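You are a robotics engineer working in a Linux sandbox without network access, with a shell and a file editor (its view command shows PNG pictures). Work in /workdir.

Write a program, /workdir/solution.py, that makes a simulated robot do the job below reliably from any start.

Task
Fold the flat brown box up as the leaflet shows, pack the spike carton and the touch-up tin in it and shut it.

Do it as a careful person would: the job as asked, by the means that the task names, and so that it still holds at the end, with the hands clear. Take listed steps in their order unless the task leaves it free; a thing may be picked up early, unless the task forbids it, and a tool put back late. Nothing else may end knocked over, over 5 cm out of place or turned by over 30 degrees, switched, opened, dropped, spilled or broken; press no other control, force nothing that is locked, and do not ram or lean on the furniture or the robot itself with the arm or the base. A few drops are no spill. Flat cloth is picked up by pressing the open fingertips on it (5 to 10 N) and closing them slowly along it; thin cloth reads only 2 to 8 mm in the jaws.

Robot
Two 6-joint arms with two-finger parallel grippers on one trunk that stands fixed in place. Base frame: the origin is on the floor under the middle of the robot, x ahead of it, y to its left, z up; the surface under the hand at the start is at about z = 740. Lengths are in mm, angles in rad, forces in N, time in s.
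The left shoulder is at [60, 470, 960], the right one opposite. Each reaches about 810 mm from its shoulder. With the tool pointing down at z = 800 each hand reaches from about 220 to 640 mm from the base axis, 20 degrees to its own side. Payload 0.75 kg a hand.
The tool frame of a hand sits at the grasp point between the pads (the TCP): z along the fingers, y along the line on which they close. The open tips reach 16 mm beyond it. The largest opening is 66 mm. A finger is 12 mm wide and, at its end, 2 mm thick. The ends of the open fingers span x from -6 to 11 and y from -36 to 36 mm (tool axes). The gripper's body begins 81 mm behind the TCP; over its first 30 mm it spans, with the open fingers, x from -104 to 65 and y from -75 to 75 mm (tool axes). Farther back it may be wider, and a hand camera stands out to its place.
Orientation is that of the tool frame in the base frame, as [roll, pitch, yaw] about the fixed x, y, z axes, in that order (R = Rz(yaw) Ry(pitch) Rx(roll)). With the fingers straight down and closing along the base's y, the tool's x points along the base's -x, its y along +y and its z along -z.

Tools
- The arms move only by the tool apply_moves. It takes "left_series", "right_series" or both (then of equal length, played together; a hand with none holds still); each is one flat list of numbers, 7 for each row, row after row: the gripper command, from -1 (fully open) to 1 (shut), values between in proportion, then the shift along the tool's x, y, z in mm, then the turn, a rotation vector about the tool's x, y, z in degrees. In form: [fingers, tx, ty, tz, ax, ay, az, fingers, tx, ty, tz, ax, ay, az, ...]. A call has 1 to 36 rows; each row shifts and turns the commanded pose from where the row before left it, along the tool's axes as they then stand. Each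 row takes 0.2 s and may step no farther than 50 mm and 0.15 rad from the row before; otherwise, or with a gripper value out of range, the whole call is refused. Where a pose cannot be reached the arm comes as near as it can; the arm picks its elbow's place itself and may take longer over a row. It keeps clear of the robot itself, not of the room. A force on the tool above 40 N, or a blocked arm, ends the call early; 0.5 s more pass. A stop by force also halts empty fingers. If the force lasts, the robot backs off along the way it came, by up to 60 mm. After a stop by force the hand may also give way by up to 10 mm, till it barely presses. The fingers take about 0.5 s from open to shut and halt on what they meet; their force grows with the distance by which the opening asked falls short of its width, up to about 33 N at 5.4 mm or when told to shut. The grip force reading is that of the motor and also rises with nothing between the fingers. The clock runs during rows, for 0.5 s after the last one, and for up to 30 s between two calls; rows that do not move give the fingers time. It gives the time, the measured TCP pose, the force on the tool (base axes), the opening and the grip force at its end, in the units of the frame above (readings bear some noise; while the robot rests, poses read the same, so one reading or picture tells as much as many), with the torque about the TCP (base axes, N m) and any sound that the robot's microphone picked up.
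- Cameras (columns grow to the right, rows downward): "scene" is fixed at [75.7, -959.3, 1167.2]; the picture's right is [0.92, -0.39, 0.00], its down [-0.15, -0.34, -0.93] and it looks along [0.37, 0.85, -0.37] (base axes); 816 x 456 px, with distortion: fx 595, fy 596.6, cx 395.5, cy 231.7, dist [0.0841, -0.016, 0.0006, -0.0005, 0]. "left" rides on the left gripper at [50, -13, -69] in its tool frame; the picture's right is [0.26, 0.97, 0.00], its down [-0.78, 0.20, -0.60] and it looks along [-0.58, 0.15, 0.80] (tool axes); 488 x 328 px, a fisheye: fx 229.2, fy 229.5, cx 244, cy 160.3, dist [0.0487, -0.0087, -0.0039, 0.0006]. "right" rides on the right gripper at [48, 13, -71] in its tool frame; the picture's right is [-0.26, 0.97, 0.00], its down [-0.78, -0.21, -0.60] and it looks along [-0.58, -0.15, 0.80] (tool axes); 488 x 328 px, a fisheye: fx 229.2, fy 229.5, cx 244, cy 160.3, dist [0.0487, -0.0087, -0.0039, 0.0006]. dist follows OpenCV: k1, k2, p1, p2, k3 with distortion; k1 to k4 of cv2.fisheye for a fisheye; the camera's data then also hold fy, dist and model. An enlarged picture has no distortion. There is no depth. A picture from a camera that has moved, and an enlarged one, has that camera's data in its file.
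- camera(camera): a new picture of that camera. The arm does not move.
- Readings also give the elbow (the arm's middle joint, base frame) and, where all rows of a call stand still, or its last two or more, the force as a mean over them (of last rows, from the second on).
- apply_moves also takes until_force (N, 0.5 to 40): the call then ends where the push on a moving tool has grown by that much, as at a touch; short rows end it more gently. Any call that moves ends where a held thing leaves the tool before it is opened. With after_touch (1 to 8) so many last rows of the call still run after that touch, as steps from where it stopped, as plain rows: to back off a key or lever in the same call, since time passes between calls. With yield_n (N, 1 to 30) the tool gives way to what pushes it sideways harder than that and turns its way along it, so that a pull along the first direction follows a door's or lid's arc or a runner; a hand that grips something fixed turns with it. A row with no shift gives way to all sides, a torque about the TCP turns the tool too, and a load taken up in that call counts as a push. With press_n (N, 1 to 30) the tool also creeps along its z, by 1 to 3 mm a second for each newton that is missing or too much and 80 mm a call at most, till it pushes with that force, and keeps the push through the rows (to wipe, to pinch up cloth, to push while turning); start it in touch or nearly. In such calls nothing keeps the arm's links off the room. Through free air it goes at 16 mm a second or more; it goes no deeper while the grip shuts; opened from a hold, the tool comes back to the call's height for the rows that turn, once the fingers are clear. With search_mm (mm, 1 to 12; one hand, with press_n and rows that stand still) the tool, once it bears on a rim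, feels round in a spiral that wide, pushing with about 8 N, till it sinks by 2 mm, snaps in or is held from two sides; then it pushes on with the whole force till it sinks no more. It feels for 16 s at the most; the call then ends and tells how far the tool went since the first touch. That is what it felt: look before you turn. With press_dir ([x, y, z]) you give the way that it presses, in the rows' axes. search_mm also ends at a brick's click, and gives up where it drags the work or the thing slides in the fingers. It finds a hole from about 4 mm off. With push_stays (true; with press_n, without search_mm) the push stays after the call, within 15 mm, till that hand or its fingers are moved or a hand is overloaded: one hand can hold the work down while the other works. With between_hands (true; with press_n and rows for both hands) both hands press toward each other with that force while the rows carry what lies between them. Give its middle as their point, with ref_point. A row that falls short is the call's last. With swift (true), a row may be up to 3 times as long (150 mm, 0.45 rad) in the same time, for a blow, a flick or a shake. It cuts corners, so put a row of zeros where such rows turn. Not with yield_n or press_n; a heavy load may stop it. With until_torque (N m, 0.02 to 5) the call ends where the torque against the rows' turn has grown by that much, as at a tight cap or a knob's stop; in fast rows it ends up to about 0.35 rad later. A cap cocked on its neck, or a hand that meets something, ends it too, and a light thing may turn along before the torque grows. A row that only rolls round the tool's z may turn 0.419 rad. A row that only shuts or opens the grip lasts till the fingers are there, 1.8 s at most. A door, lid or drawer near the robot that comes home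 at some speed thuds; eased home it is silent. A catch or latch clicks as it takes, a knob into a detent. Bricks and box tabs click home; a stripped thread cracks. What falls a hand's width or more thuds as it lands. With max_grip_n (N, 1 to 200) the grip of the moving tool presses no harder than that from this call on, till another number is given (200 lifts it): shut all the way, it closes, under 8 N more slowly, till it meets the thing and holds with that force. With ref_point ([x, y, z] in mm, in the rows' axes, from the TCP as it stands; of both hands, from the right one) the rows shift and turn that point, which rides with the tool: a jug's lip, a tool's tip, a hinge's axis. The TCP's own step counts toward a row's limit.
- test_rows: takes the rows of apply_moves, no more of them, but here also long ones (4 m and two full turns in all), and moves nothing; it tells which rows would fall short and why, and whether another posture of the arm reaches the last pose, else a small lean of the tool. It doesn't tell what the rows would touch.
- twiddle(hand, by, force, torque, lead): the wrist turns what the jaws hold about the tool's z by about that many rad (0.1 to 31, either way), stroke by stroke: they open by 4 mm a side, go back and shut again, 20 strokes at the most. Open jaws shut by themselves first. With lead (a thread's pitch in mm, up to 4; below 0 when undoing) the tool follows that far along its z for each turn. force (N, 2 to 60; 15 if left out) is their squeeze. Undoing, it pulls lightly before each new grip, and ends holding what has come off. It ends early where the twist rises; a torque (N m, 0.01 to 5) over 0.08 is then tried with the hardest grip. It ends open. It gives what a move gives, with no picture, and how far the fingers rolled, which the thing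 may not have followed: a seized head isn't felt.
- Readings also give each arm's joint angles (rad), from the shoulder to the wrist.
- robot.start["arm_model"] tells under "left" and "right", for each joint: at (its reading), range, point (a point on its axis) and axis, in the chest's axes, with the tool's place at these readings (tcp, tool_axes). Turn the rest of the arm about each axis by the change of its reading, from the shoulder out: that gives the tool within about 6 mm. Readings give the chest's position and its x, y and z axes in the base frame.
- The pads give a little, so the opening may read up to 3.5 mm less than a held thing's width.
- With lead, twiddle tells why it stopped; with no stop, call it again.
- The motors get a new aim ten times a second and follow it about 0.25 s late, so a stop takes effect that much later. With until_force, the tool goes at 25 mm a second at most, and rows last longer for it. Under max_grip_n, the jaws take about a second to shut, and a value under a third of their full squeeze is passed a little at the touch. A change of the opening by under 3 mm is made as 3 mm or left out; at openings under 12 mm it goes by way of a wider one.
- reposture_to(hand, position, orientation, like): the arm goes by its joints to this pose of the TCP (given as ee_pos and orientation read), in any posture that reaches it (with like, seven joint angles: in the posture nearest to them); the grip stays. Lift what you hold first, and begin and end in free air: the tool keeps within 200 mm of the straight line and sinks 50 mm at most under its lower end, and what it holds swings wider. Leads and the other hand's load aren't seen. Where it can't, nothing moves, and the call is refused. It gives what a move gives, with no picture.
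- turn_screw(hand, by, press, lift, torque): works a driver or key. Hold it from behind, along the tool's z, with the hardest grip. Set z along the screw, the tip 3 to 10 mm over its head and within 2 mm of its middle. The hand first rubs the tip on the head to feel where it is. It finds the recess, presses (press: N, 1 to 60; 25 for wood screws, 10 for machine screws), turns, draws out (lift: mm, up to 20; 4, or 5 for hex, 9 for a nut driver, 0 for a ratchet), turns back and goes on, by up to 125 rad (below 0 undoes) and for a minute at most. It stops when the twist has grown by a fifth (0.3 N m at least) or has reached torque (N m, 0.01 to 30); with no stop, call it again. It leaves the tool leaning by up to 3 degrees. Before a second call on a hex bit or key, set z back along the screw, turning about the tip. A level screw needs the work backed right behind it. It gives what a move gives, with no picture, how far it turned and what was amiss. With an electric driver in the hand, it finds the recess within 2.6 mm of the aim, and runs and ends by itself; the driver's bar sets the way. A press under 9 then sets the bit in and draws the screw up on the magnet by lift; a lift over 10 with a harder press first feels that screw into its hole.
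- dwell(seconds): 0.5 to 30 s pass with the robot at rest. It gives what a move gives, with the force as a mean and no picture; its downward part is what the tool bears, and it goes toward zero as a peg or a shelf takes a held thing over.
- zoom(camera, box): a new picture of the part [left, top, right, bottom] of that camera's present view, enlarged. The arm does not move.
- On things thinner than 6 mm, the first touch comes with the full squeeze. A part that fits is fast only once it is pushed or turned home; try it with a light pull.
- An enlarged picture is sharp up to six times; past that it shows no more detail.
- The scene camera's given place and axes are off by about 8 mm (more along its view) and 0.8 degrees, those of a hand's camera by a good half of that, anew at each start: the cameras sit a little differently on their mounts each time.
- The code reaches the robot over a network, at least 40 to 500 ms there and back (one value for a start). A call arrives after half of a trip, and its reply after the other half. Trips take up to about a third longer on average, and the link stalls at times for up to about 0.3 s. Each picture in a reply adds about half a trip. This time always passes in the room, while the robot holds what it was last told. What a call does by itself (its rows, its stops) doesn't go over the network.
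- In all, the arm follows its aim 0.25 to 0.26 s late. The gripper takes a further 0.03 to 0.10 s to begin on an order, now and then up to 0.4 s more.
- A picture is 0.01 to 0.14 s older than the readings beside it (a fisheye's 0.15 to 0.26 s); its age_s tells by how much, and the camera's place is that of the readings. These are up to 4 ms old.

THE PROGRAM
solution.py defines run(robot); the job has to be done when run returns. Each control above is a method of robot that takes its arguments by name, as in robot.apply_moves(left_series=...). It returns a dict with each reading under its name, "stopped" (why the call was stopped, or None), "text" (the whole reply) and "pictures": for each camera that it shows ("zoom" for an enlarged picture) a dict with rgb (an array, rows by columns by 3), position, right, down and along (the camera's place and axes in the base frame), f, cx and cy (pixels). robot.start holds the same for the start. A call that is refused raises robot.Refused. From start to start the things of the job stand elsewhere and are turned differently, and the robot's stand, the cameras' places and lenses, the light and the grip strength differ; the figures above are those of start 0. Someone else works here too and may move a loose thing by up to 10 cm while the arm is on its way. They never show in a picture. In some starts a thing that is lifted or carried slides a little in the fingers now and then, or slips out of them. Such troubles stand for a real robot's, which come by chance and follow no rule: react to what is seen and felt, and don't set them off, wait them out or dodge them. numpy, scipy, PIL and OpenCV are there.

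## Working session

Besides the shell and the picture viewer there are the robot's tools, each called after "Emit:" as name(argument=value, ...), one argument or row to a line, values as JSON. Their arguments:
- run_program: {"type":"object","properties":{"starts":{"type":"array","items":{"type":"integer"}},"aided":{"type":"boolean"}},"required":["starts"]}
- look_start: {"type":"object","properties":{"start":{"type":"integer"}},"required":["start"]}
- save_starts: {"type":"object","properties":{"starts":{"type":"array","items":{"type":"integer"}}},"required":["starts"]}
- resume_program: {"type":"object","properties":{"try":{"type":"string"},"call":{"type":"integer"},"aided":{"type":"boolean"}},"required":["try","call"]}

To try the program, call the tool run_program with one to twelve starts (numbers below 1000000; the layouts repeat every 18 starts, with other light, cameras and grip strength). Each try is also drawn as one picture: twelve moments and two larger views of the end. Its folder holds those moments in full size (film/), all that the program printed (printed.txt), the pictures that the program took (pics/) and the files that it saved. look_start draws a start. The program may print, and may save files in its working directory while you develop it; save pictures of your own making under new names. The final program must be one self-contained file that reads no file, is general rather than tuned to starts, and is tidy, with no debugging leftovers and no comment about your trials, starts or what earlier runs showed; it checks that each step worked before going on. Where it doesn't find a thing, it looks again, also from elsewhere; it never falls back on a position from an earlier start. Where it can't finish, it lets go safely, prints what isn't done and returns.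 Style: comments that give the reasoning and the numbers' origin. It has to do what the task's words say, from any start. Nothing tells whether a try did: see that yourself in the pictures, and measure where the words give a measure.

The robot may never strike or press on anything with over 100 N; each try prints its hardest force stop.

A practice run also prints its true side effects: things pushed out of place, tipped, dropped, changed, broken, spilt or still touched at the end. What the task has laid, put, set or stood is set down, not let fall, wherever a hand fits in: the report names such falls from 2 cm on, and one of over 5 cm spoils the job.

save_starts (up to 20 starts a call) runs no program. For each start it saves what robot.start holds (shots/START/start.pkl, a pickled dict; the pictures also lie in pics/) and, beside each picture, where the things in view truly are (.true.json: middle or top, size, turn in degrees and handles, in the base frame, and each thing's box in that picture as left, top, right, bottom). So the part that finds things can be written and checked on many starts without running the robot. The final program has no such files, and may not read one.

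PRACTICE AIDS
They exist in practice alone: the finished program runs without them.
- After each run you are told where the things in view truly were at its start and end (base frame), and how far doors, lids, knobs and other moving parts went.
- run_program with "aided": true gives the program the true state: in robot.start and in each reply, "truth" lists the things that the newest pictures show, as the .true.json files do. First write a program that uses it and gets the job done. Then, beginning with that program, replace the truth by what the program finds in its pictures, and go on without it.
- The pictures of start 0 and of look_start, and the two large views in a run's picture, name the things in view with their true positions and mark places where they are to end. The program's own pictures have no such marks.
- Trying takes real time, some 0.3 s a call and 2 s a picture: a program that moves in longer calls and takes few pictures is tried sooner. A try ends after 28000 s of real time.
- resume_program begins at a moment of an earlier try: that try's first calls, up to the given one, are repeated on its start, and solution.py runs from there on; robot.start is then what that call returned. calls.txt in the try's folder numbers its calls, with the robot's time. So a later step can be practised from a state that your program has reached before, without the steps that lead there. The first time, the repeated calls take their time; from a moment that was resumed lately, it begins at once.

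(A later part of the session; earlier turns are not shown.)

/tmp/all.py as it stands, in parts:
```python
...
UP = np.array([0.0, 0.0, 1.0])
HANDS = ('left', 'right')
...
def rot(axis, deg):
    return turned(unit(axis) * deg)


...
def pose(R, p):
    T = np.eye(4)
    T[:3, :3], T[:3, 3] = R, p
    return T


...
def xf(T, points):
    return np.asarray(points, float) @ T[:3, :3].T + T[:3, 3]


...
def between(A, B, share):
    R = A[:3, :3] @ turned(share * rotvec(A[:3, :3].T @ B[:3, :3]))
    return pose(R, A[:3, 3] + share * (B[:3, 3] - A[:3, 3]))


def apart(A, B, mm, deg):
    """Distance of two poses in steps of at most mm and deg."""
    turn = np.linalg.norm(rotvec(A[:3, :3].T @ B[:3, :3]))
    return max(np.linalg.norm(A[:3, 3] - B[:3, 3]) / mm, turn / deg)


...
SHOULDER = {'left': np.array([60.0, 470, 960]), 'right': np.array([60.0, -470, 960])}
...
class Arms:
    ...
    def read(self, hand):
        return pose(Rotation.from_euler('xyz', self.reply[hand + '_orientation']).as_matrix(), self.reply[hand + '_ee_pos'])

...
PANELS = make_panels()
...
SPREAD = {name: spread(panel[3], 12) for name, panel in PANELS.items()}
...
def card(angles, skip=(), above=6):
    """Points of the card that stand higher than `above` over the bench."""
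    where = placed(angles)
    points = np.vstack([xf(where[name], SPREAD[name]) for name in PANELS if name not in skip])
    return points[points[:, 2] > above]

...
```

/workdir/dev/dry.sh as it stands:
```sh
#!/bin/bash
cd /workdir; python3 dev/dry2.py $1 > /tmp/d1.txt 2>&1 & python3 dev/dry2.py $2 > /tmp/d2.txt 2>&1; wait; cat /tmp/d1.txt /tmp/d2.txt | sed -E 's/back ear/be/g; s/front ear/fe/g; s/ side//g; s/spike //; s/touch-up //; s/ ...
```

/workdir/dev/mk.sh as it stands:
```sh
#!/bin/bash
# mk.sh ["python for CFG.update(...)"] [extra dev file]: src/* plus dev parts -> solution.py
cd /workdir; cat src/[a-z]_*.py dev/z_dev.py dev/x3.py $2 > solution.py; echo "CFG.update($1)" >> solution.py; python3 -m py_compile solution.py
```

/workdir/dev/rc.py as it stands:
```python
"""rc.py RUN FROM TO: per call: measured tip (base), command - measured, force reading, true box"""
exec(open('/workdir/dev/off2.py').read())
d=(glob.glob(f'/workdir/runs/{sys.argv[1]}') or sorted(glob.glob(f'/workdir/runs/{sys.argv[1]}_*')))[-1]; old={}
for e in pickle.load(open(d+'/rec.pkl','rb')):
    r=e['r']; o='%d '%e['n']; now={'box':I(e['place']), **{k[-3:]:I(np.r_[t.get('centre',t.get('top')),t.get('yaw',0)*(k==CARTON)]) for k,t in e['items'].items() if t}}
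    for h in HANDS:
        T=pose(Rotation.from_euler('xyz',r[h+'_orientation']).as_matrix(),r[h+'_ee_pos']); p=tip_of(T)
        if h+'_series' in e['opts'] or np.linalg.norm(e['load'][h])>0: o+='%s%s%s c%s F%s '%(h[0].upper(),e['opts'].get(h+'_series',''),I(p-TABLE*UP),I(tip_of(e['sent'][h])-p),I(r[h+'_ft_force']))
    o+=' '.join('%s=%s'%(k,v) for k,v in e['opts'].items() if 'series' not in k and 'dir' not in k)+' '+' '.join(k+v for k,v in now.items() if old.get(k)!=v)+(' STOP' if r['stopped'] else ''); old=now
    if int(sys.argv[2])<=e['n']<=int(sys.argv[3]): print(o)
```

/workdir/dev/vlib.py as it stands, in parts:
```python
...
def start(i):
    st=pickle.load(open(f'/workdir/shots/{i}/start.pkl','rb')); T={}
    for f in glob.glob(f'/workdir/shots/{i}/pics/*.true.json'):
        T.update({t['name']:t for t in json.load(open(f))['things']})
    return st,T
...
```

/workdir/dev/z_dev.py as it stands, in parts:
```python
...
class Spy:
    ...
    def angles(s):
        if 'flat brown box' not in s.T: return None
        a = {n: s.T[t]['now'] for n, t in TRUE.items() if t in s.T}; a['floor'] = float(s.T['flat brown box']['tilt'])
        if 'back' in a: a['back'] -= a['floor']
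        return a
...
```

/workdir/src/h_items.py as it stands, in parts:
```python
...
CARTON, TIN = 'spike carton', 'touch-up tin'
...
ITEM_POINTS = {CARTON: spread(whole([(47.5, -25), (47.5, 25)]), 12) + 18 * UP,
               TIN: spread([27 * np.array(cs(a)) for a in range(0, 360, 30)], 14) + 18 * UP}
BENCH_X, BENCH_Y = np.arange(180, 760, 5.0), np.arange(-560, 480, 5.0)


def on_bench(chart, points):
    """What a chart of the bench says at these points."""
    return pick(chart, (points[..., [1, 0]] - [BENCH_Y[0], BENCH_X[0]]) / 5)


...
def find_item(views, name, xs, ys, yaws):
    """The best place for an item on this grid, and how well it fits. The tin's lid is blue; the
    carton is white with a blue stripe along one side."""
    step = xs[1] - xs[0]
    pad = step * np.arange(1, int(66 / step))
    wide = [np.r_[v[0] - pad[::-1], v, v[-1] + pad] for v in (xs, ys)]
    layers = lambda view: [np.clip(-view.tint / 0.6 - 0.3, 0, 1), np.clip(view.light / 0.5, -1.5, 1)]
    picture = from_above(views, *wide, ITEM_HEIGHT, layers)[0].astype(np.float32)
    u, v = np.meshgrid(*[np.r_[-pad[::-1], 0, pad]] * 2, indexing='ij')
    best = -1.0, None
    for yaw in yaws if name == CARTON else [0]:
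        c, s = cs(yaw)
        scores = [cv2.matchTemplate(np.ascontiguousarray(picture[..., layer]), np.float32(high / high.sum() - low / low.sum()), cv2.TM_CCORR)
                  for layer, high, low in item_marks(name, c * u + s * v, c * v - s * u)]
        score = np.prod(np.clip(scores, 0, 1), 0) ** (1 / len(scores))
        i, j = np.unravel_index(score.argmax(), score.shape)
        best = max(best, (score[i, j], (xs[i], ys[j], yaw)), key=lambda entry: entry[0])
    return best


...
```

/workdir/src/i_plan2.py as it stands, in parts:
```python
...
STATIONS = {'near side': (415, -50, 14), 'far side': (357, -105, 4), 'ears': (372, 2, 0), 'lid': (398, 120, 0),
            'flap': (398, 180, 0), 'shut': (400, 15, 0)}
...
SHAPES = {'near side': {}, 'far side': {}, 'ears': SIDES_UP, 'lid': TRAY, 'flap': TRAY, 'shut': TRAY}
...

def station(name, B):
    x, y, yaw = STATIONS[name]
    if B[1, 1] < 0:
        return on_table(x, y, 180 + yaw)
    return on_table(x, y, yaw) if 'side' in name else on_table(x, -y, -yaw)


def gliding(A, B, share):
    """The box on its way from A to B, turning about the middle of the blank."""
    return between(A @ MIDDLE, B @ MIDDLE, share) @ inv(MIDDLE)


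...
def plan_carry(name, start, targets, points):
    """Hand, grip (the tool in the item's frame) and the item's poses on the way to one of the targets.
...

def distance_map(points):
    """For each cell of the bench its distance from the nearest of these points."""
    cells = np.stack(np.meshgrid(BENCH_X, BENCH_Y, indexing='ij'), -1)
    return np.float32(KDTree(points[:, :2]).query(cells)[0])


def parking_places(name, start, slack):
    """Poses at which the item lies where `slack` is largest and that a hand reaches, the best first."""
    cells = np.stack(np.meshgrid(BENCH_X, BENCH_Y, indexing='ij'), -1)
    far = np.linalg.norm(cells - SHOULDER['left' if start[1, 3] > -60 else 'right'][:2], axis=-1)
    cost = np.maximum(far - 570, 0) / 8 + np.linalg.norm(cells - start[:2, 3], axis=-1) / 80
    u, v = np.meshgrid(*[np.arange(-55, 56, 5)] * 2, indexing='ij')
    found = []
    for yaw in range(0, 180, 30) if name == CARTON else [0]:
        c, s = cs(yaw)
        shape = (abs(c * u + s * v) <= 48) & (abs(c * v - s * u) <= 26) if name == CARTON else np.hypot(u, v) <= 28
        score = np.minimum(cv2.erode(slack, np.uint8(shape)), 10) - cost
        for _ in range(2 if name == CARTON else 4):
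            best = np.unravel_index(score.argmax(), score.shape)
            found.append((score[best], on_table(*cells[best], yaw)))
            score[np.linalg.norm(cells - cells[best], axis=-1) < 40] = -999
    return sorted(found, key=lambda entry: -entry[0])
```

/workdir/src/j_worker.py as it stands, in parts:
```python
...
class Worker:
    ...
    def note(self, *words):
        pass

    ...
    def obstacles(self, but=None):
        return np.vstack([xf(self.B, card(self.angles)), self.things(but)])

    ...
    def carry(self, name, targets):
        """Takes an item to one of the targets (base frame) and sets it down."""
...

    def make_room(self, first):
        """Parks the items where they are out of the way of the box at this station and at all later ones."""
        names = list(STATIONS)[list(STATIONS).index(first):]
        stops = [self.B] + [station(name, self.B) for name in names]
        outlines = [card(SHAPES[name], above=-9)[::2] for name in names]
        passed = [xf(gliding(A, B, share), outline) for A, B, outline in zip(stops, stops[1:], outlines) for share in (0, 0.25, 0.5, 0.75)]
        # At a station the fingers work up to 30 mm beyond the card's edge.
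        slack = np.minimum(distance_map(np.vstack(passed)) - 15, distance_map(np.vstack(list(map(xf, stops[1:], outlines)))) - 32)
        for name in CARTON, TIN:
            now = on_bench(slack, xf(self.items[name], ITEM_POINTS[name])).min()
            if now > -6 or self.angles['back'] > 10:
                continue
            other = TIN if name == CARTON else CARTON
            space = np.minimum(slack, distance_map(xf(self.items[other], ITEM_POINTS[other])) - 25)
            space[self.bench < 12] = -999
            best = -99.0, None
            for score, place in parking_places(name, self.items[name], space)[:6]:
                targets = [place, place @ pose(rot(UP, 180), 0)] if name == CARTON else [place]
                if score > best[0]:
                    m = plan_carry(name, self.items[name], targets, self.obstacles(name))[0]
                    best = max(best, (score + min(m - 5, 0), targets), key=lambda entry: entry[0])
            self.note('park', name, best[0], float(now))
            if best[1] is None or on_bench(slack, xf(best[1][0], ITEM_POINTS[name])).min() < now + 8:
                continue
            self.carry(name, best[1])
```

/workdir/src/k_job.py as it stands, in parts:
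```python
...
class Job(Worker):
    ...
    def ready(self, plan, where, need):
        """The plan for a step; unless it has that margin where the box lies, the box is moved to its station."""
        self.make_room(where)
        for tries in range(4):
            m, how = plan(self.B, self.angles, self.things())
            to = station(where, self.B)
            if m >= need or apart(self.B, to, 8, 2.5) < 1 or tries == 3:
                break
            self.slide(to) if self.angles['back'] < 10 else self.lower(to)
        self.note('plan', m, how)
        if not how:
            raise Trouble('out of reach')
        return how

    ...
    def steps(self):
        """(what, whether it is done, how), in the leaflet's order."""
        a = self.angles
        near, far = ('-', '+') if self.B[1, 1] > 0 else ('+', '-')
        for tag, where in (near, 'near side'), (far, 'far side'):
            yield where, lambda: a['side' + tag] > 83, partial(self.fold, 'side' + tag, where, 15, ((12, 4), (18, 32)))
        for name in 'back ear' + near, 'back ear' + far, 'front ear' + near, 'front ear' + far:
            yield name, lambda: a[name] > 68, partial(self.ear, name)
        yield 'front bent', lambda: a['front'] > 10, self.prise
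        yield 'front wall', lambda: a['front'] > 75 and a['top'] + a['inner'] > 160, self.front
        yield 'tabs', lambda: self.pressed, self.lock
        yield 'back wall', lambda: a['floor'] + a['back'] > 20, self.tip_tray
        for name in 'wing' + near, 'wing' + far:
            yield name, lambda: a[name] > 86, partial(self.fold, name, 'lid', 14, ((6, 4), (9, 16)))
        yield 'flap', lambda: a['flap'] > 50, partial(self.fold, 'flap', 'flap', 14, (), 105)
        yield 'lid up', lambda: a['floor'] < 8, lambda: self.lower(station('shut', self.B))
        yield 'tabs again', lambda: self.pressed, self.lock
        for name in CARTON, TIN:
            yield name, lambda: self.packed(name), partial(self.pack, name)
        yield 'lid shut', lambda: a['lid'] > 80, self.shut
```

```bash
cd /workdir; cat > dev/ed.py <<'E'
def sub(f, a, b, n=1):
    s=open('/workdir/src/'+f).read(); assert s.count(a)>=1, (f,a); open('/workdir/src/'+f,'w').write(s.replace(a,b) if n==0 else s.replace(a,b,n))
def cut(f, a, z, b):
    s=open('/workdir/src/'+f).read(); i=s.index(a); j=len(s) if z is None else s.index(z,i); open('/workdir/src/'+f,'w').write(s[:i]+b+s[j:])
E
python3 - <<'E'
exec(open('/workdir/dev/ed.py').read())
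cut('i_plan2.py', "def distance_map(", "    u, v = np.meshgrid", '''def slack_chart(points):
    """For each cell of the bench how far it is outside the area that these points cover; below 0 within it."""
    free = KDTree(points[:, :2]).query(BENCH_CELLS)[0] > 12
    return np.float32(5 * (distance_transform_edt(free) - distance_transform_edt(~free)) + 10)


def taken_up(B, first):
    """Points of the bench that the box and the fingers need at this station, at later ones and in between."""
    names, points = list(STATIONS)[list(STATIONS).index(first):], []
    near, far = sides(B)
    worked = {'near side': ['side' + near], 'far side': ['side' + far], 'ears': ['inner'], 'lid': ['wing+', 'wing-'], 'flap': ['flap']}
    for name in names:
        to, outline = station(name, B), card(SHAPES[name], above=-9)
        points += [xf(gliding(B, to, share), outline[::2]) for share in np.linspace(0, 1, 5)]
        points += [xf(to, SPREAD[panel] + 22 * np.array([*PANELS[panel][2], 0])) for panel in worked.get(name, ())]
        B = to
    return np.vstack(points)


def parking_places(name, start, slack):
    """Poses at which the item lies where `slack` is largest and that a hand reaches, the best first."""
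    cells, beyond = BENCH_CELLS, lambda h, p: np.maximum(np.linalg.norm(p - SHOULDER[h][:2], axis=-1) - 570, 0) ** 2 / 700
    cost = np.min([beyond(h, cells) + beyond(h, start[:2, 3]) for h in HANDS], 0) + np.linalg.norm(cells - start[:2, 3], axis=-1) / 100
''')
sub('i_plan2.py', "score = np.minimum(cv2.erode(slack, np.uint8(shape)), 10) - cost", "score = np.minimum(cv2.erode(slack, np.uint8(shape)), 20) - cost")
sub('i_plan2.py', "def station(", '''def sides(B):
    """The tags of the side nearer to the robot and of the farther one."""
    return '-+' if B[1, 1] > 0 else '+-'


def station(''')
sub('k_job.py', "near, far = ('-', '+') if self.B[1, 1] > 0 else ('+', '-')", "near, far = sides(self.B)")
sub('h_items.py', "np.arange(-560, 480, 5.0)\n", "np.arange(-560, 480, 5.0)\nBENCH_CELLS = np.stack(np.meshgrid(BENCH_X, BENCH_Y, indexing='ij'), -1)\n")
cut('j_worker.py', "    def make_room(", None, '''    def make_room(self, first):
        """Parks the items where they are out of the way of the box at this station and at all later ones."""
        slack = slack_chart(taken_up(self.B, first))
        for name, other in (CARTON, TIN), (TIN, CARTON):
            now = on_bench(slack, xf(self.items[name], ITEM_POINTS[name])).min()
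            if now > 3 or self.angles['back'] > 10:
                continue
            # The fingers need room beside each item, and the chart is good to about 10 mm.
            space = np.minimum(slack, slack_chart(xf(self.items[other], ITEM_POINTS[other])) - 8)
            space[self.bench < 12] = -999
            best = now - 8, None
            for score, place in parking_places(name, self.items[name], space)[:6]:
                targets = [place, place @ pose(rot(UP, 180), 0)] if name == CARTON else [place]
                if score > best[0] and on_bench(slack, xf(place, ITEM_POINTS[name])).min() > now + 8:
                    m = plan_carry(name, self.items[name], targets, self.obstacles(name))[0]
                    best = max(best, (score + 3 * min(m - 4, 0), targets), key=lambda entry: entry[0])
            if best[1]:
                self.note('park', name, best[0], float(now))
                self.carry(name, best[1])
''')
E
dev/dry.sh 0,1,2,3,4,5,7,8 10,11,13,14,15,16,17 | sed -E 's/\|be[+-]:.*\|lid up:/ ... /'
```

```text
0|near: park ton 19 carry21l(545,160,120) park tin 11 carry20l(625,185,0) slide18 17|far: slide20 13 ... |tabs again: 34|carton: 13 carry13l(374,3,90)|tin: 20 carry20l(435,3,0)|lid shut: 32 n387 cpu15
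1|near: park ton 14 carry21l(620,200,-180) park tin 3 carry19r(255,-320,150) slide16 17|far: slide20 13 ... |tabs again: 34|carton: 11 carry11l(426,-3,90)|tin: 19 carry19r(365,-3,150)|lid shut: 32 n387 cpu18
2|near: park ton 18 carry23l(575,225,-90) park tin 17 carry23r(245,-295,150) slide20 17|far: slide20 13 ... |tabs again: 34|carton: 11 carry11l(374,-3,-90)|tin: 16 carry16r(435,-3,30)|lid shut: 32 n387 cpu14
3|near: park tin 20 carry24l(345,305,0) 17|far: slide19 13 ... |tabs again: 34|carton: 12 carry12l(374,3,-90)|tin: 19 carry19l(435,3,0)|lid shut: 32 n365 cpu10
4|near: park tin 19 carry23l(260,330,150) 20|far: slide18 13 ... |tabs again: 34|carton: 6 carry6l(426,-3,90)|tin: 15 carry15l(365,-3,30)|lid shut: 32 n365 cpu14
5|near: park ton 19 carry23l(530,180,-90) slide16 17|far: slide20 13 ... |tabs again: 34|carton: 14 carry14l(374,3,-90)|tin: 15 carry15l(435,3,180)|lid shut: 32 n376 cpu11
7|near: park ton 19 carry24l(530,195,90) park tin 19 carry20l(235,135,0) 25|far: slide1 13 ... |tabs again: 34|carton: 14 carry14l(374,3,90)|tin: 11 carry11l(435,3,150)|lid shut: 32 n378 cpu11
8|near: park ton 4 carry1l(595,120,90) park tin 7 carry12r(220,-335,180) slide5 17|far: slide20 13 ... |tabs again: 34|carton: -0 carry-0l(426,-3,90)|tin: 5 carry5r(365,-3,120)|lid shut: 32 n398 cpu13
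10|near: park ton 17 carry21l(575,220,90) park tin 13 carry18l(655,260,0) slide11 17|far: slide20 13 ... |tabs again: 34|carton: 11 carry11l(374,-3,90)|tin: 12 carry12l(435,-3,0)|lid shut: 32 n388 cpu17
11|near: park ton 19 carry21l(575,210,90) park tin 12 carry18l(655,255,0) slide20 17|far: slide20 13 ... |tabs again: 34|carton: 11 carry11l(374,-3,90)|tin: 12 carry12l(435,-3,0)|lid shut: 32 n387 cpu11
13|near: park ton 15 carry21l(575,140,0) park tin 2 carry15l(595,60,-30) slide20(1) slide9 17|far: slide20 13 ... |tabs again: 34|carton: 11 carry11l(374,3,-90)|tin: 11 carry11l(435,3,180)|lid shut: 32 n398 cpu12
14|near: park tin 19 carry24l(520,290,0) slide20 17|far: slide20 13 ... |tabs again: 34|carton: 12 carry12l(374,3,90)|tin: 19 carry19l(435,3,0)|lid shut: 32 n376 cpu10
15|near: park ton 18 carry22l(545,165,120) park tin 18 carry20l(235,135,0) slide2 17|far: slide20 13 ... |tabs again: 34|carton: 13 carry13l(374,3,90)|tin: 11 carry11l(435,3,150)|lid shut: 32 n389 cpu13
16|near: park ton 16 carry21r(340,-345,-180) park tin 18 carry23l(575,200,0) slide13 17|far: slide20 13 ... |tabs again: 34|carton: 14 carry14r(374,-3,90)|tin: 14 carry14l(435,-3,180)|lid shut: 32 n387 cpu11
17|near: park ton 9 carry4l(575,135,0) park tin 14 carry21l(240,130,30) slide7 17|far: slide20 13 ... |tabs again: 34|carton: 10 carry10l(374,3,-90)|tin: 15 carry15l(435,3,150)|lid shut: 32 n387 cpu11
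```

```bash
cd /workdir; python3 - <<'E'
exec(open('/workdir/dev/ed.py').read())
sub('k_job.py', "if m >= need or apart(", "if m >= need and apart(self.B, to, 200, 20) < 1 or apart(")
E
dev/mk.sh ""
```

```text
(no output)
```

Emit:
run_program(
  starts=[19,24,25,26,27,28,29,30,31,33,34,35],
  aided=true,
)

```text
start 19: the program ran to its end; ended at 1216 s after 546 calls; force stops 0; side effects: none; picture: runs/082_start19/film.png
truly, at the start (base frame, mm): flat brown box middle [442.0, -162.0, 741.0], turned -18.0 degrees; spike carton middle [582.0, 164.0, 752.0], turned -159.0 degrees; flat brown box inside top [443.0, -161.0, 743.0], turned -18.0 degrees; touch-up tin middle [325.0, 137.0, 750.0], turned 159.0 degrees; flat brown box left side middle [335.0, -127.0, 741.0], turned to -0.0 degrees (shut 90.0, open 0.0); flat brown box left front ear middle [301.0, -229.0, 741.0], turned to -0.0 degrees (shut 90.0, open 0.0); flat brown box front wall middle [408.0, -265.0, 741.0], turned to -0.0 degrees (shut 90.0, open 0.0); flat brown box wall top middle [399.0, -293.0, 741.0], turned to 0.0 degrees (shut 90.0, open 0.0); flat brown box left back ear middle [368.0, -25.0, 741.0], turned to 0.0 degrees (shut 90.0, open 0.0); flat brown box back wall middle [476.0, -59.0, 741.0], turned to 0.0 degrees (shut 90.0, open 0.0); flat brown box inner wall middle [390.0, -321.0, 741.0], turned to 0.0 degrees (shut 90.0, open 0.0); flat brown box right side middle [550.0, -197.0, 741.0], turned to 0.0 degrees (shut 90.0, open 0.0); flat brown box right front ear middle [516.0, -300.0, 741.0], turned to 0.0 degrees (shut 90.0, open 0.0); flat brown box right back ear middle [583.0, -95.0, 741.0], turned to 0.0 degrees (shut 90.0, open 0.0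); flat brown box left lid wing middle [412.0, 74.0, 741.0], turned to 0.0 degrees (shut 90.0, open 0.0); flat brown box lid middle [508.0, 39.0, 741.0], turned to 0.0 degrees (shut 90.0, open 0.0)
truly, at the end (base frame, mm): flat brown box middle [399.0, -23.0, 741.0], turned -1.0 degrees; spike carton middle [371.0, -10.0, 753.0], turned 88.0 degrees; flat brown box inside top [399.0, -21.0, 743.0], turned -1.0 degrees; touch-up tin middle [229.0, -295.0, 750.0], turned -141.0 degrees; flat brown box left lid wing middle [324.0, 164.0, 827.0], turned to 99.4 degrees (shut 90.0, open 0.0); flat brown box lid flap middle [404.0, 234.0, 869.0], turned to 63.7 degrees (shut 90.0, open 0.0); flat brown box lid middle [403.0, 170.0, 808.0], turned to -1.1 degrees (shut 90.0, open 0.0); flat brown box wall top middle [397.0, -102.0, 795.0], turned to 90.3 degrees (shut 90.0, open 0.0); flat brown box front wall middle [397.0, -105.0, 768.0], turned to 89.5 degrees (shut 90.0, open 0.0); flat brown box inner wall middle [397.0, -98.0, 768.0], turned to 88.9 degrees (shut 90.0, open 0.0); flat brown box left back ear middle [343.0, 59.0, 768.0], turned to 84.1 degrees (shut 90.0, open 0.0); flat brown box right lid wing middle [481.0, 161.0, 827.0], turned to 100.2 degrees (shut 90.0, open 0.0); flat brown box back wall middle [401.0, 81.0, 755.0], turned to 31.6 degrees (shut 90.0, open 0.0); flat brown box left side middle [312.0, -21.0, 768.0], turned to 89.2 degrees (shut 90.0, open 0.0); flat brown box right back ear middle [458.0, 57.0, 768.0], turned to 84.1 degrees (shut 90.0, open 0.0); flat brown box right side middle [486.0, -25.0, 768.0], turned to 89.2 degrees (shut 90.0, open 0.0)
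truly, parts that move: flat brown box left side turns from 90 (shut) to 0 (open) degrees: -0 at the start, -0 to 160.7 on the way, 89.2 at the end; flat brown box left front ear turns from 90 (shut) to 0 (open) degrees: -0 at the start, -77.3 to 138.2 on the way, 89.6 at the end; flat brown box front wall turns from 90 (shut) to 0 (open) degrees: -0 at the start, -0 to 91.7 on the way, 89.5 at the end; flat brown box wall top turns from 90 (shut) to 0 (open) degrees: 0 at the start, 0 to 98.2 on the way, 90.3 at the end; flat brown box left back ear turns from 90 (shut) to 0 (open) degrees: 0 at the start, -77.3 to 140.7 on the way, 84.1 at the end; flat brown box back wall turns from 90 (shut) to 0 (open) degrees: 0 at the start, -1.7 to 87.2 on the way, 31.6 at the end; flat brown box inner wall turns from 90 (shut) to 0 (open) degrees: 0 at the start, -0.1 to 109.4 on the way, 88.9 at the end; flat brown box right side turns from 90 (shut) to 0 (open) degrees: 0 at the start, 0 to 161.1 on the way, 89.2 at the end

start 24: the program ran to its end; ended at 161 s after 90 calls; force stops 0; side effects: none; picture: runs/082_start24/film.png
truly, at the start (base frame, mm): flat brown box middle [457.0, -54.0, 742.0], turned 17.0 degrees; spike carton middle [315.0, 187.0, 753.0], turned -82.0 degrees; flat brown box inside top [456.0, -52.0, 743.0], turned 17.0 degrees; touch-up tin middle [631.0, 266.0, 750.0], turned 34.0 degrees; flat brown box left side middle [348.0, -86.0, 741.0], turned to 0.0 degrees (shut 90.0, open 0.0); flat brown box left front ear middle [379.0, -189.0, 741.0], turned to 0.0 degrees (shut 90.0, open 0.0); flat brown box left back ear middle [318.0, 17.0, 741.0], turned to 0.0 degrees (shut 90.0, open 0.0); flat brown box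 front wall middle [488.0, -158.0, 741.0], turned to 0.0 degrees (shut 90.0, open 0.0); flat brown box back wall middle [426.0, 50.0, 741.0], turned to -0.0 degrees (shut 90.0, open 0.0); flat brown box wall top middle [496.0, -186.0, 741.0], turned to 0.0 degrees (shut 90.0, open 0.0); flat brown box inner wall middle [504.0, -214.0, 741.0], turned to 0.0 degrees (shut 90.0, open 0.0); flat brown box left lid wing middle [298.0, 123.0, 741.0], turned to 0.0 degrees (shut 90.0, open 0.0); flat brown box right side middle [565.0, -22.0, 742.0], turned to -0.0 degrees (shut 90.0, open 0.0); flat brown box lid flap middle [369.0, 243.0, 741.0], turned to 0.0 degrees (shut 90.0, open 0.0); flat brown box lid middle [397.0, 149.0, 741.0], turned to 0.0 degrees (shut 90.0, open 0.0); flat brown box right front ear middle [596.0, -125.0, 742.0], turned to -0.0 degrees (shut 90.0, open 0.0)
truly, at the end (base frame, mm): flat brown box middle [457.0, -54.0, 742.0], turned 17.0 degrees; spike carton middle [315.0, 187.0, 753.0], turned -82.0 degrees; flat brown box inside top [456.0, -52.0, 743.0], turned 17.0 degrees; touch-up tin middle [631.0, 266.0, 750.0], turned 34.0 degrees; flat brown box left lid wing middle [298.0, 123.0, 741.0], turned to 0.0 degrees (shut 90.0, open 0.0); flat brown box left side middle [348.0, -86.0, 741.0], turned to 0.0 degrees (shut 90.0, open 0.0); flat brown box lid middle [397.0, 149.0, 741.0], turned to 0.0 degrees (shut 90.0, open 0.0); flat brown box left front ear middle [379.0, -189.0, 741.0], turned to 0.0 degrees (shut 90.0, open 0.0); flat brown box left back ear middle [318.0, 17.0, 741.0], turned to 0.0 degrees (shut 90.0, open 0.0); flat brown box back wall middle [426.0, 50.0, 741.0], turned to -0.0 degrees (shut 90.0, open 0.0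); flat brown box lid flap middle [369.0, 243.0, 741.0], turned to 0.0 degrees (shut 90.0, open 0.0); flat brown box front wall middle [488.0, -158.0, 741.0], turned to 0.0 degrees (shut 90.0, open 0.0); flat brown box wall top middle [496.0, -186.0, 741.0], turned to 0.0 degrees (shut 90.0, open 0.0); flat brown box right lid wing middle [494.0, 181.0, 741.0], turned to 0.0 degrees (shut 90.0, open 0.0); flat brown box inner wall middle [504.0, -214.0, 741.0], turned to 0.0 degrees (shut 90.0, open 0.0); flat brown box right back ear middle [535.0, 81.0, 742.0], turned to 0.0 degrees (shut 90.0, open 0.0)
truly, parts that move: flat brown box left side turns from 90 (shut) to 0 (open) degrees: 0 at the start, 0 to 0 on the way, 0 at the end; flat brown box left front ear turns from 90 (shut) to 0 (open) degrees: 0 at the start, 0 to 0 on the way, 0 at the end; flat brown box left back ear turns from 90 (shut) to 0 (open) degrees: 0 at the start, 0 to 0 on the way, 0 at the end; flat brown box front wall turns from 90 (shut) to 0 (open) degrees: 0 at the start, 0 to 0 on the way, 0 at the end; flat brown box back wall turns from 90 (shut) to 0 (open) degrees: -0 at the start, -0 to -0 on the way, -0 at the end; flat brown box wall top turns from 90 (shut) to 0 (open) degrees: 0 at the start, 0 to 0 on the way, 0 at the end; flat brown box inner wall turns from 90 (shut) to 0 (open) degrees: 0 at the start, 0 to 0 on the way, 0 at the end; flat brown box left lid wing turns from 90 (shut) to 0 (open) degrees: 0 at the start, 0 to 0 on the way, 0 at the end

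start 25: the program ran to its end; ended at 160 s after 102 calls; force stops 0; side effects: none; picture: runs/082_start25/film.png
truly, at the start (base frame, mm): flat brown box middle [457.0, -117.0, 742.0], turned 137.0 degrees; spike carton middle [465.0, 167.0, 750.0], turned 102.0 degrees; flat brown box inside top [456.0, -118.0, 743.0], turned 137.0 degrees; touch-up tin middle [336.0, 133.0, 750.0], turned -59.0 degrees; flat brown box right back ear middle [301.0, -118.0, 742.0], turned to -0.0 degrees (shut 90.0, open 0.0); flat brown box right front ear middle [448.0, 38.0, 742.0], turned to -0.0 degrees (shut 90.0, open 0.0); flat brown box back wall middle [383.0, -196.0, 742.0], turned to -0.1 degrees (shut 90.0, open 0.0); flat brown box right lid wing middle [235.0, -204.0, 741.0], turned to -0.0 degrees (shut 90.0, open 0.0); flat brown box right side middle [374.0, -40.0, 742.0], turned to -0.0 degrees (shut 90.0, open 0.0); flat brown box lid middle [312.0, -271.0, 741.0], turned to 0.1 degrees (shut 90.0, open 0.0); flat brown box left back ear middle [466.0, -273.0, 742.0], turned to -0.0 degrees (shut 90.0, open 0.0); flat brown box left lid wing middle [385.0, -344.0, 741.0], turned to -0.0 degrees (shut 90.0, open 0.0); flat brown box lid flap middle [245.0, -343.0, 741.0], turned to -0.0 degrees (shut 90.0, open 0.0); flat brown box left side middle [539.0, -195.0, 742.0], turned to -0.0 degrees (shut 90.0, open 0.0); flat brown box front wall middle [531.0, -38.0, 742.0], turned to 0.0 degrees (shut 90.0, open 0.0); flat brown box wall top middle [551.0, -16.0, 742.0], turned to -0.0 degrees (shut 90.0, open 0.0)
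truly, at the end (base frame, mm): flat brown box middle [457.0, -117.0, 742.0], turned 137.0 degrees; spike carton middle [465.0, 167.0, 750.0], turned 102.0 degrees; flat brown box inside top [456.0, -118.0, 743.0], turned 137.0 degrees; touch-up tin middle [336.0, 133.0, 750.0], turned -59.0 degrees; flat brown box right back ear middle [301.0, -118.0, 742.0], turned to -0.0 degrees (shut 90.0, open 0.0); flat brown box right side middle [374.0, -40.0, 742.0], turned to -0.0 degrees (shut 90.0, open 0.0); flat brown box back wall middle [383.0, -196.0, 742.0], turned to -0.1 degrees (shut 90.0, open 0.0); flat brown box right lid wing middle [235.0, -204.0, 741.0], turned to -0.0 degrees (shut 90.0, open 0.0); flat brown box right front ear middle [448.0, 38.0, 742.0], turned to -0.0 degrees (shut 90.0, open 0.0); flat brown box lid middle [312.0, -271.0, 741.0], turned to 0.1 degrees (shut 90.0, open 0.0); flat brown box left back ear middle [466.0, -273.0, 742.0], turned to -0.0 degrees (shut 90.0, open 0.0); flat brown box front wall middle [531.0, -38.0, 742.0], turned to 0.0 degrees (shut 90.0, open 0.0); flat brown box left side middle [539.0, -195.0, 742.0], turned to -0.0 degrees (shut 90.0, open 0.0); flat brown box left lid wing middle [385.0, -344.0, 741.0], turned to -0.0 degrees (shut 90.0, open 0.0); flat brown box wall top middle [551.0, -16.0, 742.0], turned to -0.0 degrees (shut 90.0, open 0.0); flat brown box lid flap middle [245.0, -343.0, 741.0], turned to -0.0 degrees (shut 90.0, open 0.0)
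truly, parts that move: flat brown box right back ear turns from 90 (shut) to 0 (open) degrees: -0 at the start, -0 to -0 on the way, -0 at the end; flat brown box right front ear turns from 90 (shut) to 0 (open) degrees: -0 at the start, -0 to -0 on the way, -0 at the end; flat brown box back wall turns from 90 (shut) to 0 (open) degrees: -0.1 at the start, -0.1 to -0.1 on the way, -0.1 at the end; flat brown box right lid wing turns from 90 (shut) to 0 (open) degrees: -0 at the start, -0 to -0 on the way, -0 at the end; flat brown box right side turns from 90 (shut) to 0 (open) degrees: -0 at the start, -0 to -0 on the way, -0 at the end; flat brown box lid turns from 90 (shut) to 0 (open) degrees: 0.1 at the start, 0.1 to 0.1 on the way, 0.1 at the end; flat brown box left back ear turns from 90 (shut) to 0 (open) degrees: -0 at the start, -0 to -0 on the way, -0 at the end; flat brown box left lid wing turns from 90 (shut) to 0 (open) degrees: -0 at the start, -0 to -0 on the way, -0 at the end

start 26: the program ran to its end; ended at 1204 s after 598 calls; force stops 1, the hardest at 40 N; side effects: none; picture: runs/082_start26/film.png
truly, at the start (base frame, mm): flat brown box middle [413.0, -267.0, 742.0], turned 44.0 degrees; spike carton middle [475.0, 124.0, 750.0], turned 147.0 degrees; flat brown box inside top [412.0, -266.0, 743.0], turned 44.0 degrees; touch-up tin middle [355.0, 104.0, 750.0], turned -42.0 degrees; flat brown box right lid wing middle [337.0, -42.0, 741.0], turned to -0.0 degrees (shut 90.0, open 0.0); flat brown box lid flap middle [197.0, -46.0, 741.0], turned to -0.0 degrees (shut 90.0, open 0.0); flat brown box left side middle [332.0, -346.0, 742.0], turned to -0.0 degrees (shut 90.0, open 0.0); flat brown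 box lid middle [266.0, -116.0, 741.0], turned to 0.1 degrees (shut 90.0, open 0.0); flat brown box back wall middle [338.0, -190.0, 742.0], turned to -0.1 degrees (shut 90.0, open 0.0); flat brown box left back ear middle [257.0, -269.0, 742.0], turned to -0.0 degrees (shut 90.0, open 0.0); flat brown box front wall middle [489.0, -345.0, 742.0], turned to 0.0 degrees (shut 90.0, open 0.0); flat brown box left front ear middle [408.0, -423.0, 742.0], turned to -0.0 degrees (shut 90.0, open 0.0); flat brown box wall top middle [510.0, -366.0, 742.0], turned to -0.0 degrees (shut 90.0, open 0.0); flat brown box right side middle [494.0, -188.0, 742.0], turned to -0.0 degrees (shut 90.0, open 0.0); flat brown box right back ear middle [419.0, -111.0, 742.0], turned to -0.0 degrees (shut 90.0, open 0.0); flat brown box inner wall middle [530.0, -387.0, 742.0], turned to 0.0 degrees (shut 90.0, open 0.0)
truly, at the end (base frame, mm): flat brown box middle [399.0, -16.0, 741.0], turned 0.0 degrees; spike carton middle [427.0, -1.0, 753.0], turned 91.0 degrees; flat brown box inside top [399.0, -14.0, 743.0], turned 0.0 degrees; touch-up tin middle [222.0, -339.0, 750.0], turned 48.0 degrees; flat brown box left lid wing middle [319.0, 178.0, 815.0], turned to 99.1 degrees (shut 90.0, open 0.0); flat brown box wall top middle [400.0, -94.0, 795.0], turned to 87.9 degrees (shut 90.0, open 0.0); flat brown box lid middle [398.0, 184.0, 795.0], turned to -1.3 degrees (shut 90.0, open 0.0); flat brown box lid flap middle [397.0, 255.0, 848.0], turned to 62.4 degrees (shut 90.0, open 0.0); flat brown box left front ear middle [342.0, -95.0, 768.0], turned to 89.6 degrees (shut 90.0, open 0.0); flat brown box front wall middle [400.0, -98.0, 768.0], turned to 89.5 degrees (shut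 90.0, open 0.0); flat brown box inner wall middle [400.0, -90.0, 769.0], turned to 91.4 degrees (shut 90.0, open 0.0); flat brown box left back ear middle [341.0, 66.0, 768.0], turned to 82.4 degrees (shut 90.0, open 0.0); flat brown box right lid wing middle [476.0, 179.0, 815.0], turned to 100.0 degrees (shut 90.0, open 0.0); flat brown box back wall middle [399.0, 90.0, 753.0], turned to 25.3 degrees (shut 90.0, open 0.0); flat brown box left side middle [313.0, -16.0, 768.0], turned to 89.1 degrees (shut 90.0, open 0.0); flat brown box right back ear middle [457.0, 67.0, 768.0], turned to 82.4 degrees (shut 90.0, open 0.0)
truly, parts that move: flat brown box right lid wing turns from 90 (shut) to 0 (open) degrees: -0 at the start, -0 to 172 on the way, 100 at the end; flat brown box lid flap turns from 90 (shut) to 0 (open) degrees: -0 at the start, -0 to 111.4 on the way, 62.4 at the end; flat brown box left side turns from 90 (shut) to 0 (open) degrees: -0 at the start, -0 to 160.1 on the way, 89.1 at the end; flat brown box lid turns from 90 (shut) to 0 (open) degrees: 0.1 at the start, -2.2 to 0.6 on the way, -1.3 at the end; flat brown box back wall turns from 90 (shut) to 0 (open) degrees: -0.1 at the start, -1.7 to 86.3 on the way, 25.3 at the end; flat brown box left back ear turns from 90 (shut) to 0 (open) degrees: -0 at the start, -74.7 to 139.3 on the way, 82.4 at the end; flat brown box front wall turns from 90 (shut) to 0 (open) degrees: 0 at the start, 0 to 90.8 on the way, 89.5 at the end; flat brown box left front ear turns from 90 (shut) to 0 (open) degrees: -0 at the start, -74.7 to 138.9 on the way, 89.6 at the end

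start 27: the program ran to its end; ended at 150 s after 99 calls; force stops 0; side effects: none; picture: runs/082_start27/film.png
truly, at the start (base frame, mm): flat brown box middle [413.0, -128.0, 742.0], turned -146.0 degrees; spike carton middle [411.0, 212.0, 750.0], turned -16.0 degrees; flat brown box inside top [413.0, -130.0, 743.0], turned -146.0 degrees; touch-up tin middle [294.0, 108.0, 750.0], turned 169.0 degrees; flat brown box right side middle [318.0, -191.0, 742.0], turned to -0.0 degrees (shut 90.0, open 0.0); flat brown box left front ear middle [447.0, 24.0, 742.0], turned to -0.0 degrees (shut 90.0, open 0.0); flat brown box inner wall middle [320.0, 12.0, 742.0], turned to 0.0 degrees (shut 90.0, open 0.0); flat brown box right front ear middle [259.0, -101.0, 742.0], turned to -0.0 degrees (shut 90.0, open 0.0); flat brown box wall top middle [336.0, -13.0, 742.0], turned to -0.0 degrees (shut 90.0, open 0.0); flat brown box front wall middle [353.0, -38.0, 742.0], turned to 0.0 degrees (shut 90.0, open 0.0); flat brown box right back ear middle [378.0, -280.0, 742.0], turned to -0.0 degrees (shut 90.0, open 0.0); flat brown box back wall middle [472.0, -218.0, 742.0], turned to -0.1 degrees (shut 90.0, open 0.0); flat brown box left side middle [507.0, -65.0, 742.0], turned to -0.0 degrees (shut 90.0, open 0.0); flat brown box left back ear middle [566.0, -155.0, 742.0], turned to -0.0 degrees (shut 90.0, open 0.0); flat brown box right lid wing middle [446.0, -364.0, 741.0], turned to -0.0 degrees (shut 90.0, open 0.0); flat brown box lid middle [529.0, -304.0, 741.0], turned to 0.1 degrees (shut 90.0, open 0.0)
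truly, at the end (base frame, mm): flat brown box middle [413.0, -128.0, 742.0], turned -146.0 degrees; spike carton middle [411.0, 212.0, 750.0], turned -16.0 degrees; flat brown box inside top [413.0, -130.0, 743.0], turned -146.0 degrees; touch-up tin middle [294.0, 108.0, 750.0], turned 169.0 degrees; flat brown box right side middle [318.0, -191.0, 742.0], turned to -0.0 degrees (shut 90.0, open 0.0); flat brown box front wall middle [353.0, -38.0, 742.0], turned to 0.0 degrees (shut 90.0, open 0.0); flat brown box right front ear middle [259.0, -101.0, 742.0], turned to -0.0 degrees (shut 90.0, open 0.0); flat brown box wall top middle [336.0, -13.0, 742.0], turned to -0.0 degrees (shut 90.0, open 0.0); flat brown box inner wall middle [320.0, 12.0, 742.0], turned to 0.0 degrees (shut 90.0, open 0.0); flat brown box left front ear middle [447.0, 24.0, 742.0], turned to -0.0 degrees (shut 90.0, open 0.0); flat brown box back wall middle [472.0, -218.0, 742.0], turned to -0.1 degrees (shut 90.0, open 0.0); flat brown box right back ear middle [378.0, -280.0, 742.0], turned to -0.0 degrees (shut 90.0, open 0.0); flat brown box left side middle [507.0, -65.0, 742.0], turned to -0.0 degrees (shut 90.0, open 0.0); flat brown box left back ear middle [566.0, -155.0, 742.0], turned to -0.0 degrees (shut 90.0, open 0.0); flat brown box lid middle [529.0, -304.0, 741.0], turned to 0.1 degrees (shut 90.0, open 0.0); flat brown box right lid wing middle [446.0, -364.0, 741.0], turned to -0.0 degrees (shut 90.0, open 0.0)
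truly, parts that move: flat brown box right side turns from 90 (shut) to 0 (open) degrees: -0 at the start, -0 to -0 on the way, -0 at the end; flat brown box left front ear turns from 90 (shut) to 0 (open) degrees: -0 at the start, -0 to -0 on the way, -0 at the end; flat brown box inner wall turns from 90 (shut) to 0 (open) degrees: 0 at the start, 0 to 0 on the way, 0 at the end; flat brown box right front ear turns from 90 (shut) to 0 (open) degrees: -0 at the start, -0 to -0 on the way, -0 at the end; flat brown box wall top turns from 90 (shut) to 0 (open) degrees: -0 at the start, -0 to -0 on the way, -0 at the end; flat brown box front wall turns from 90 (shut) to 0 (open) degrees: 0 at the start, 0 to 0 on the way, 0 at the end; flat brown box right back ear turns from 90 (shut) to 0 (open) degrees: -0 at the start, -0 to -0 on the way, -0 at the end; flat brown box back wall turns from 90 (shut) to 0 (open) degrees: -0.1 at the start, -0.1 to -0.1 on the way, -0.1 at the end

start 28: the program ran to its end; ended at 1113 s after 576 calls; force stops 0; side effects: none; picture: runs/082_start28/film.png
truly, at the start (base frame, mm): flat brown box middle [515.0, -238.0, 742.0], turned 2.0 degrees; spike carton middle [329.0, 101.0, 750.0], turned 56.0 degrees; flat brown box inside top [514.0, -236.0, 743.0], turned 2.0 degrees; touch-up tin middle [479.0, 228.0, 750.0], turned 146.0 degrees; flat brown box left front ear middle [406.0, -350.0, 742.0], turned to -0.0 degrees (shut 90.0, open 0.0); flat brown box left side middle [401.0, -242.0, 742.0], turned to -0.0 degrees (shut 90.0, open 0.0); flat brown box front wall middle [519.0, -346.0, 742.0], turned to 0.0 degrees (shut 90.0, open 0.0); flat brown box wall top middle [520.0, -376.0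, 742.0], turned to -0.0 degrees (shut 90.0, open 0.0); flat brown box inner wall middle [521.0, -405.0, 742.0], turned to 0.0 degrees (shut 90.0, open 0.0); flat brown box left back ear middle [397.0, -135.0, 742.0], turned to -0.0 degrees (shut 90.0, open 0.0); blue spike middle [601.0, -505.0, 785.0], turned -90.0 degrees; flat brown box left lid wing middle [403.0, -27.0, 741.0], turned to -0.0 degrees (shut 90.0, open 0.0); flat brown box back wall middle [510.0, -129.0, 742.0], turned to -0.1 degrees (shut 90.0, open 0.0); flat brown box right front ear middle [632.0, -340.0, 742.0], turned to -0.0 degrees (shut 90.0, open 0.0); flat brown box right side middle [628.0, -233.0, 742.0], turned to -0.0 degrees (shut 90.0, open 0.0); blue spike middle [651.0, -505.0, 785.0], turned -90.0 degrees
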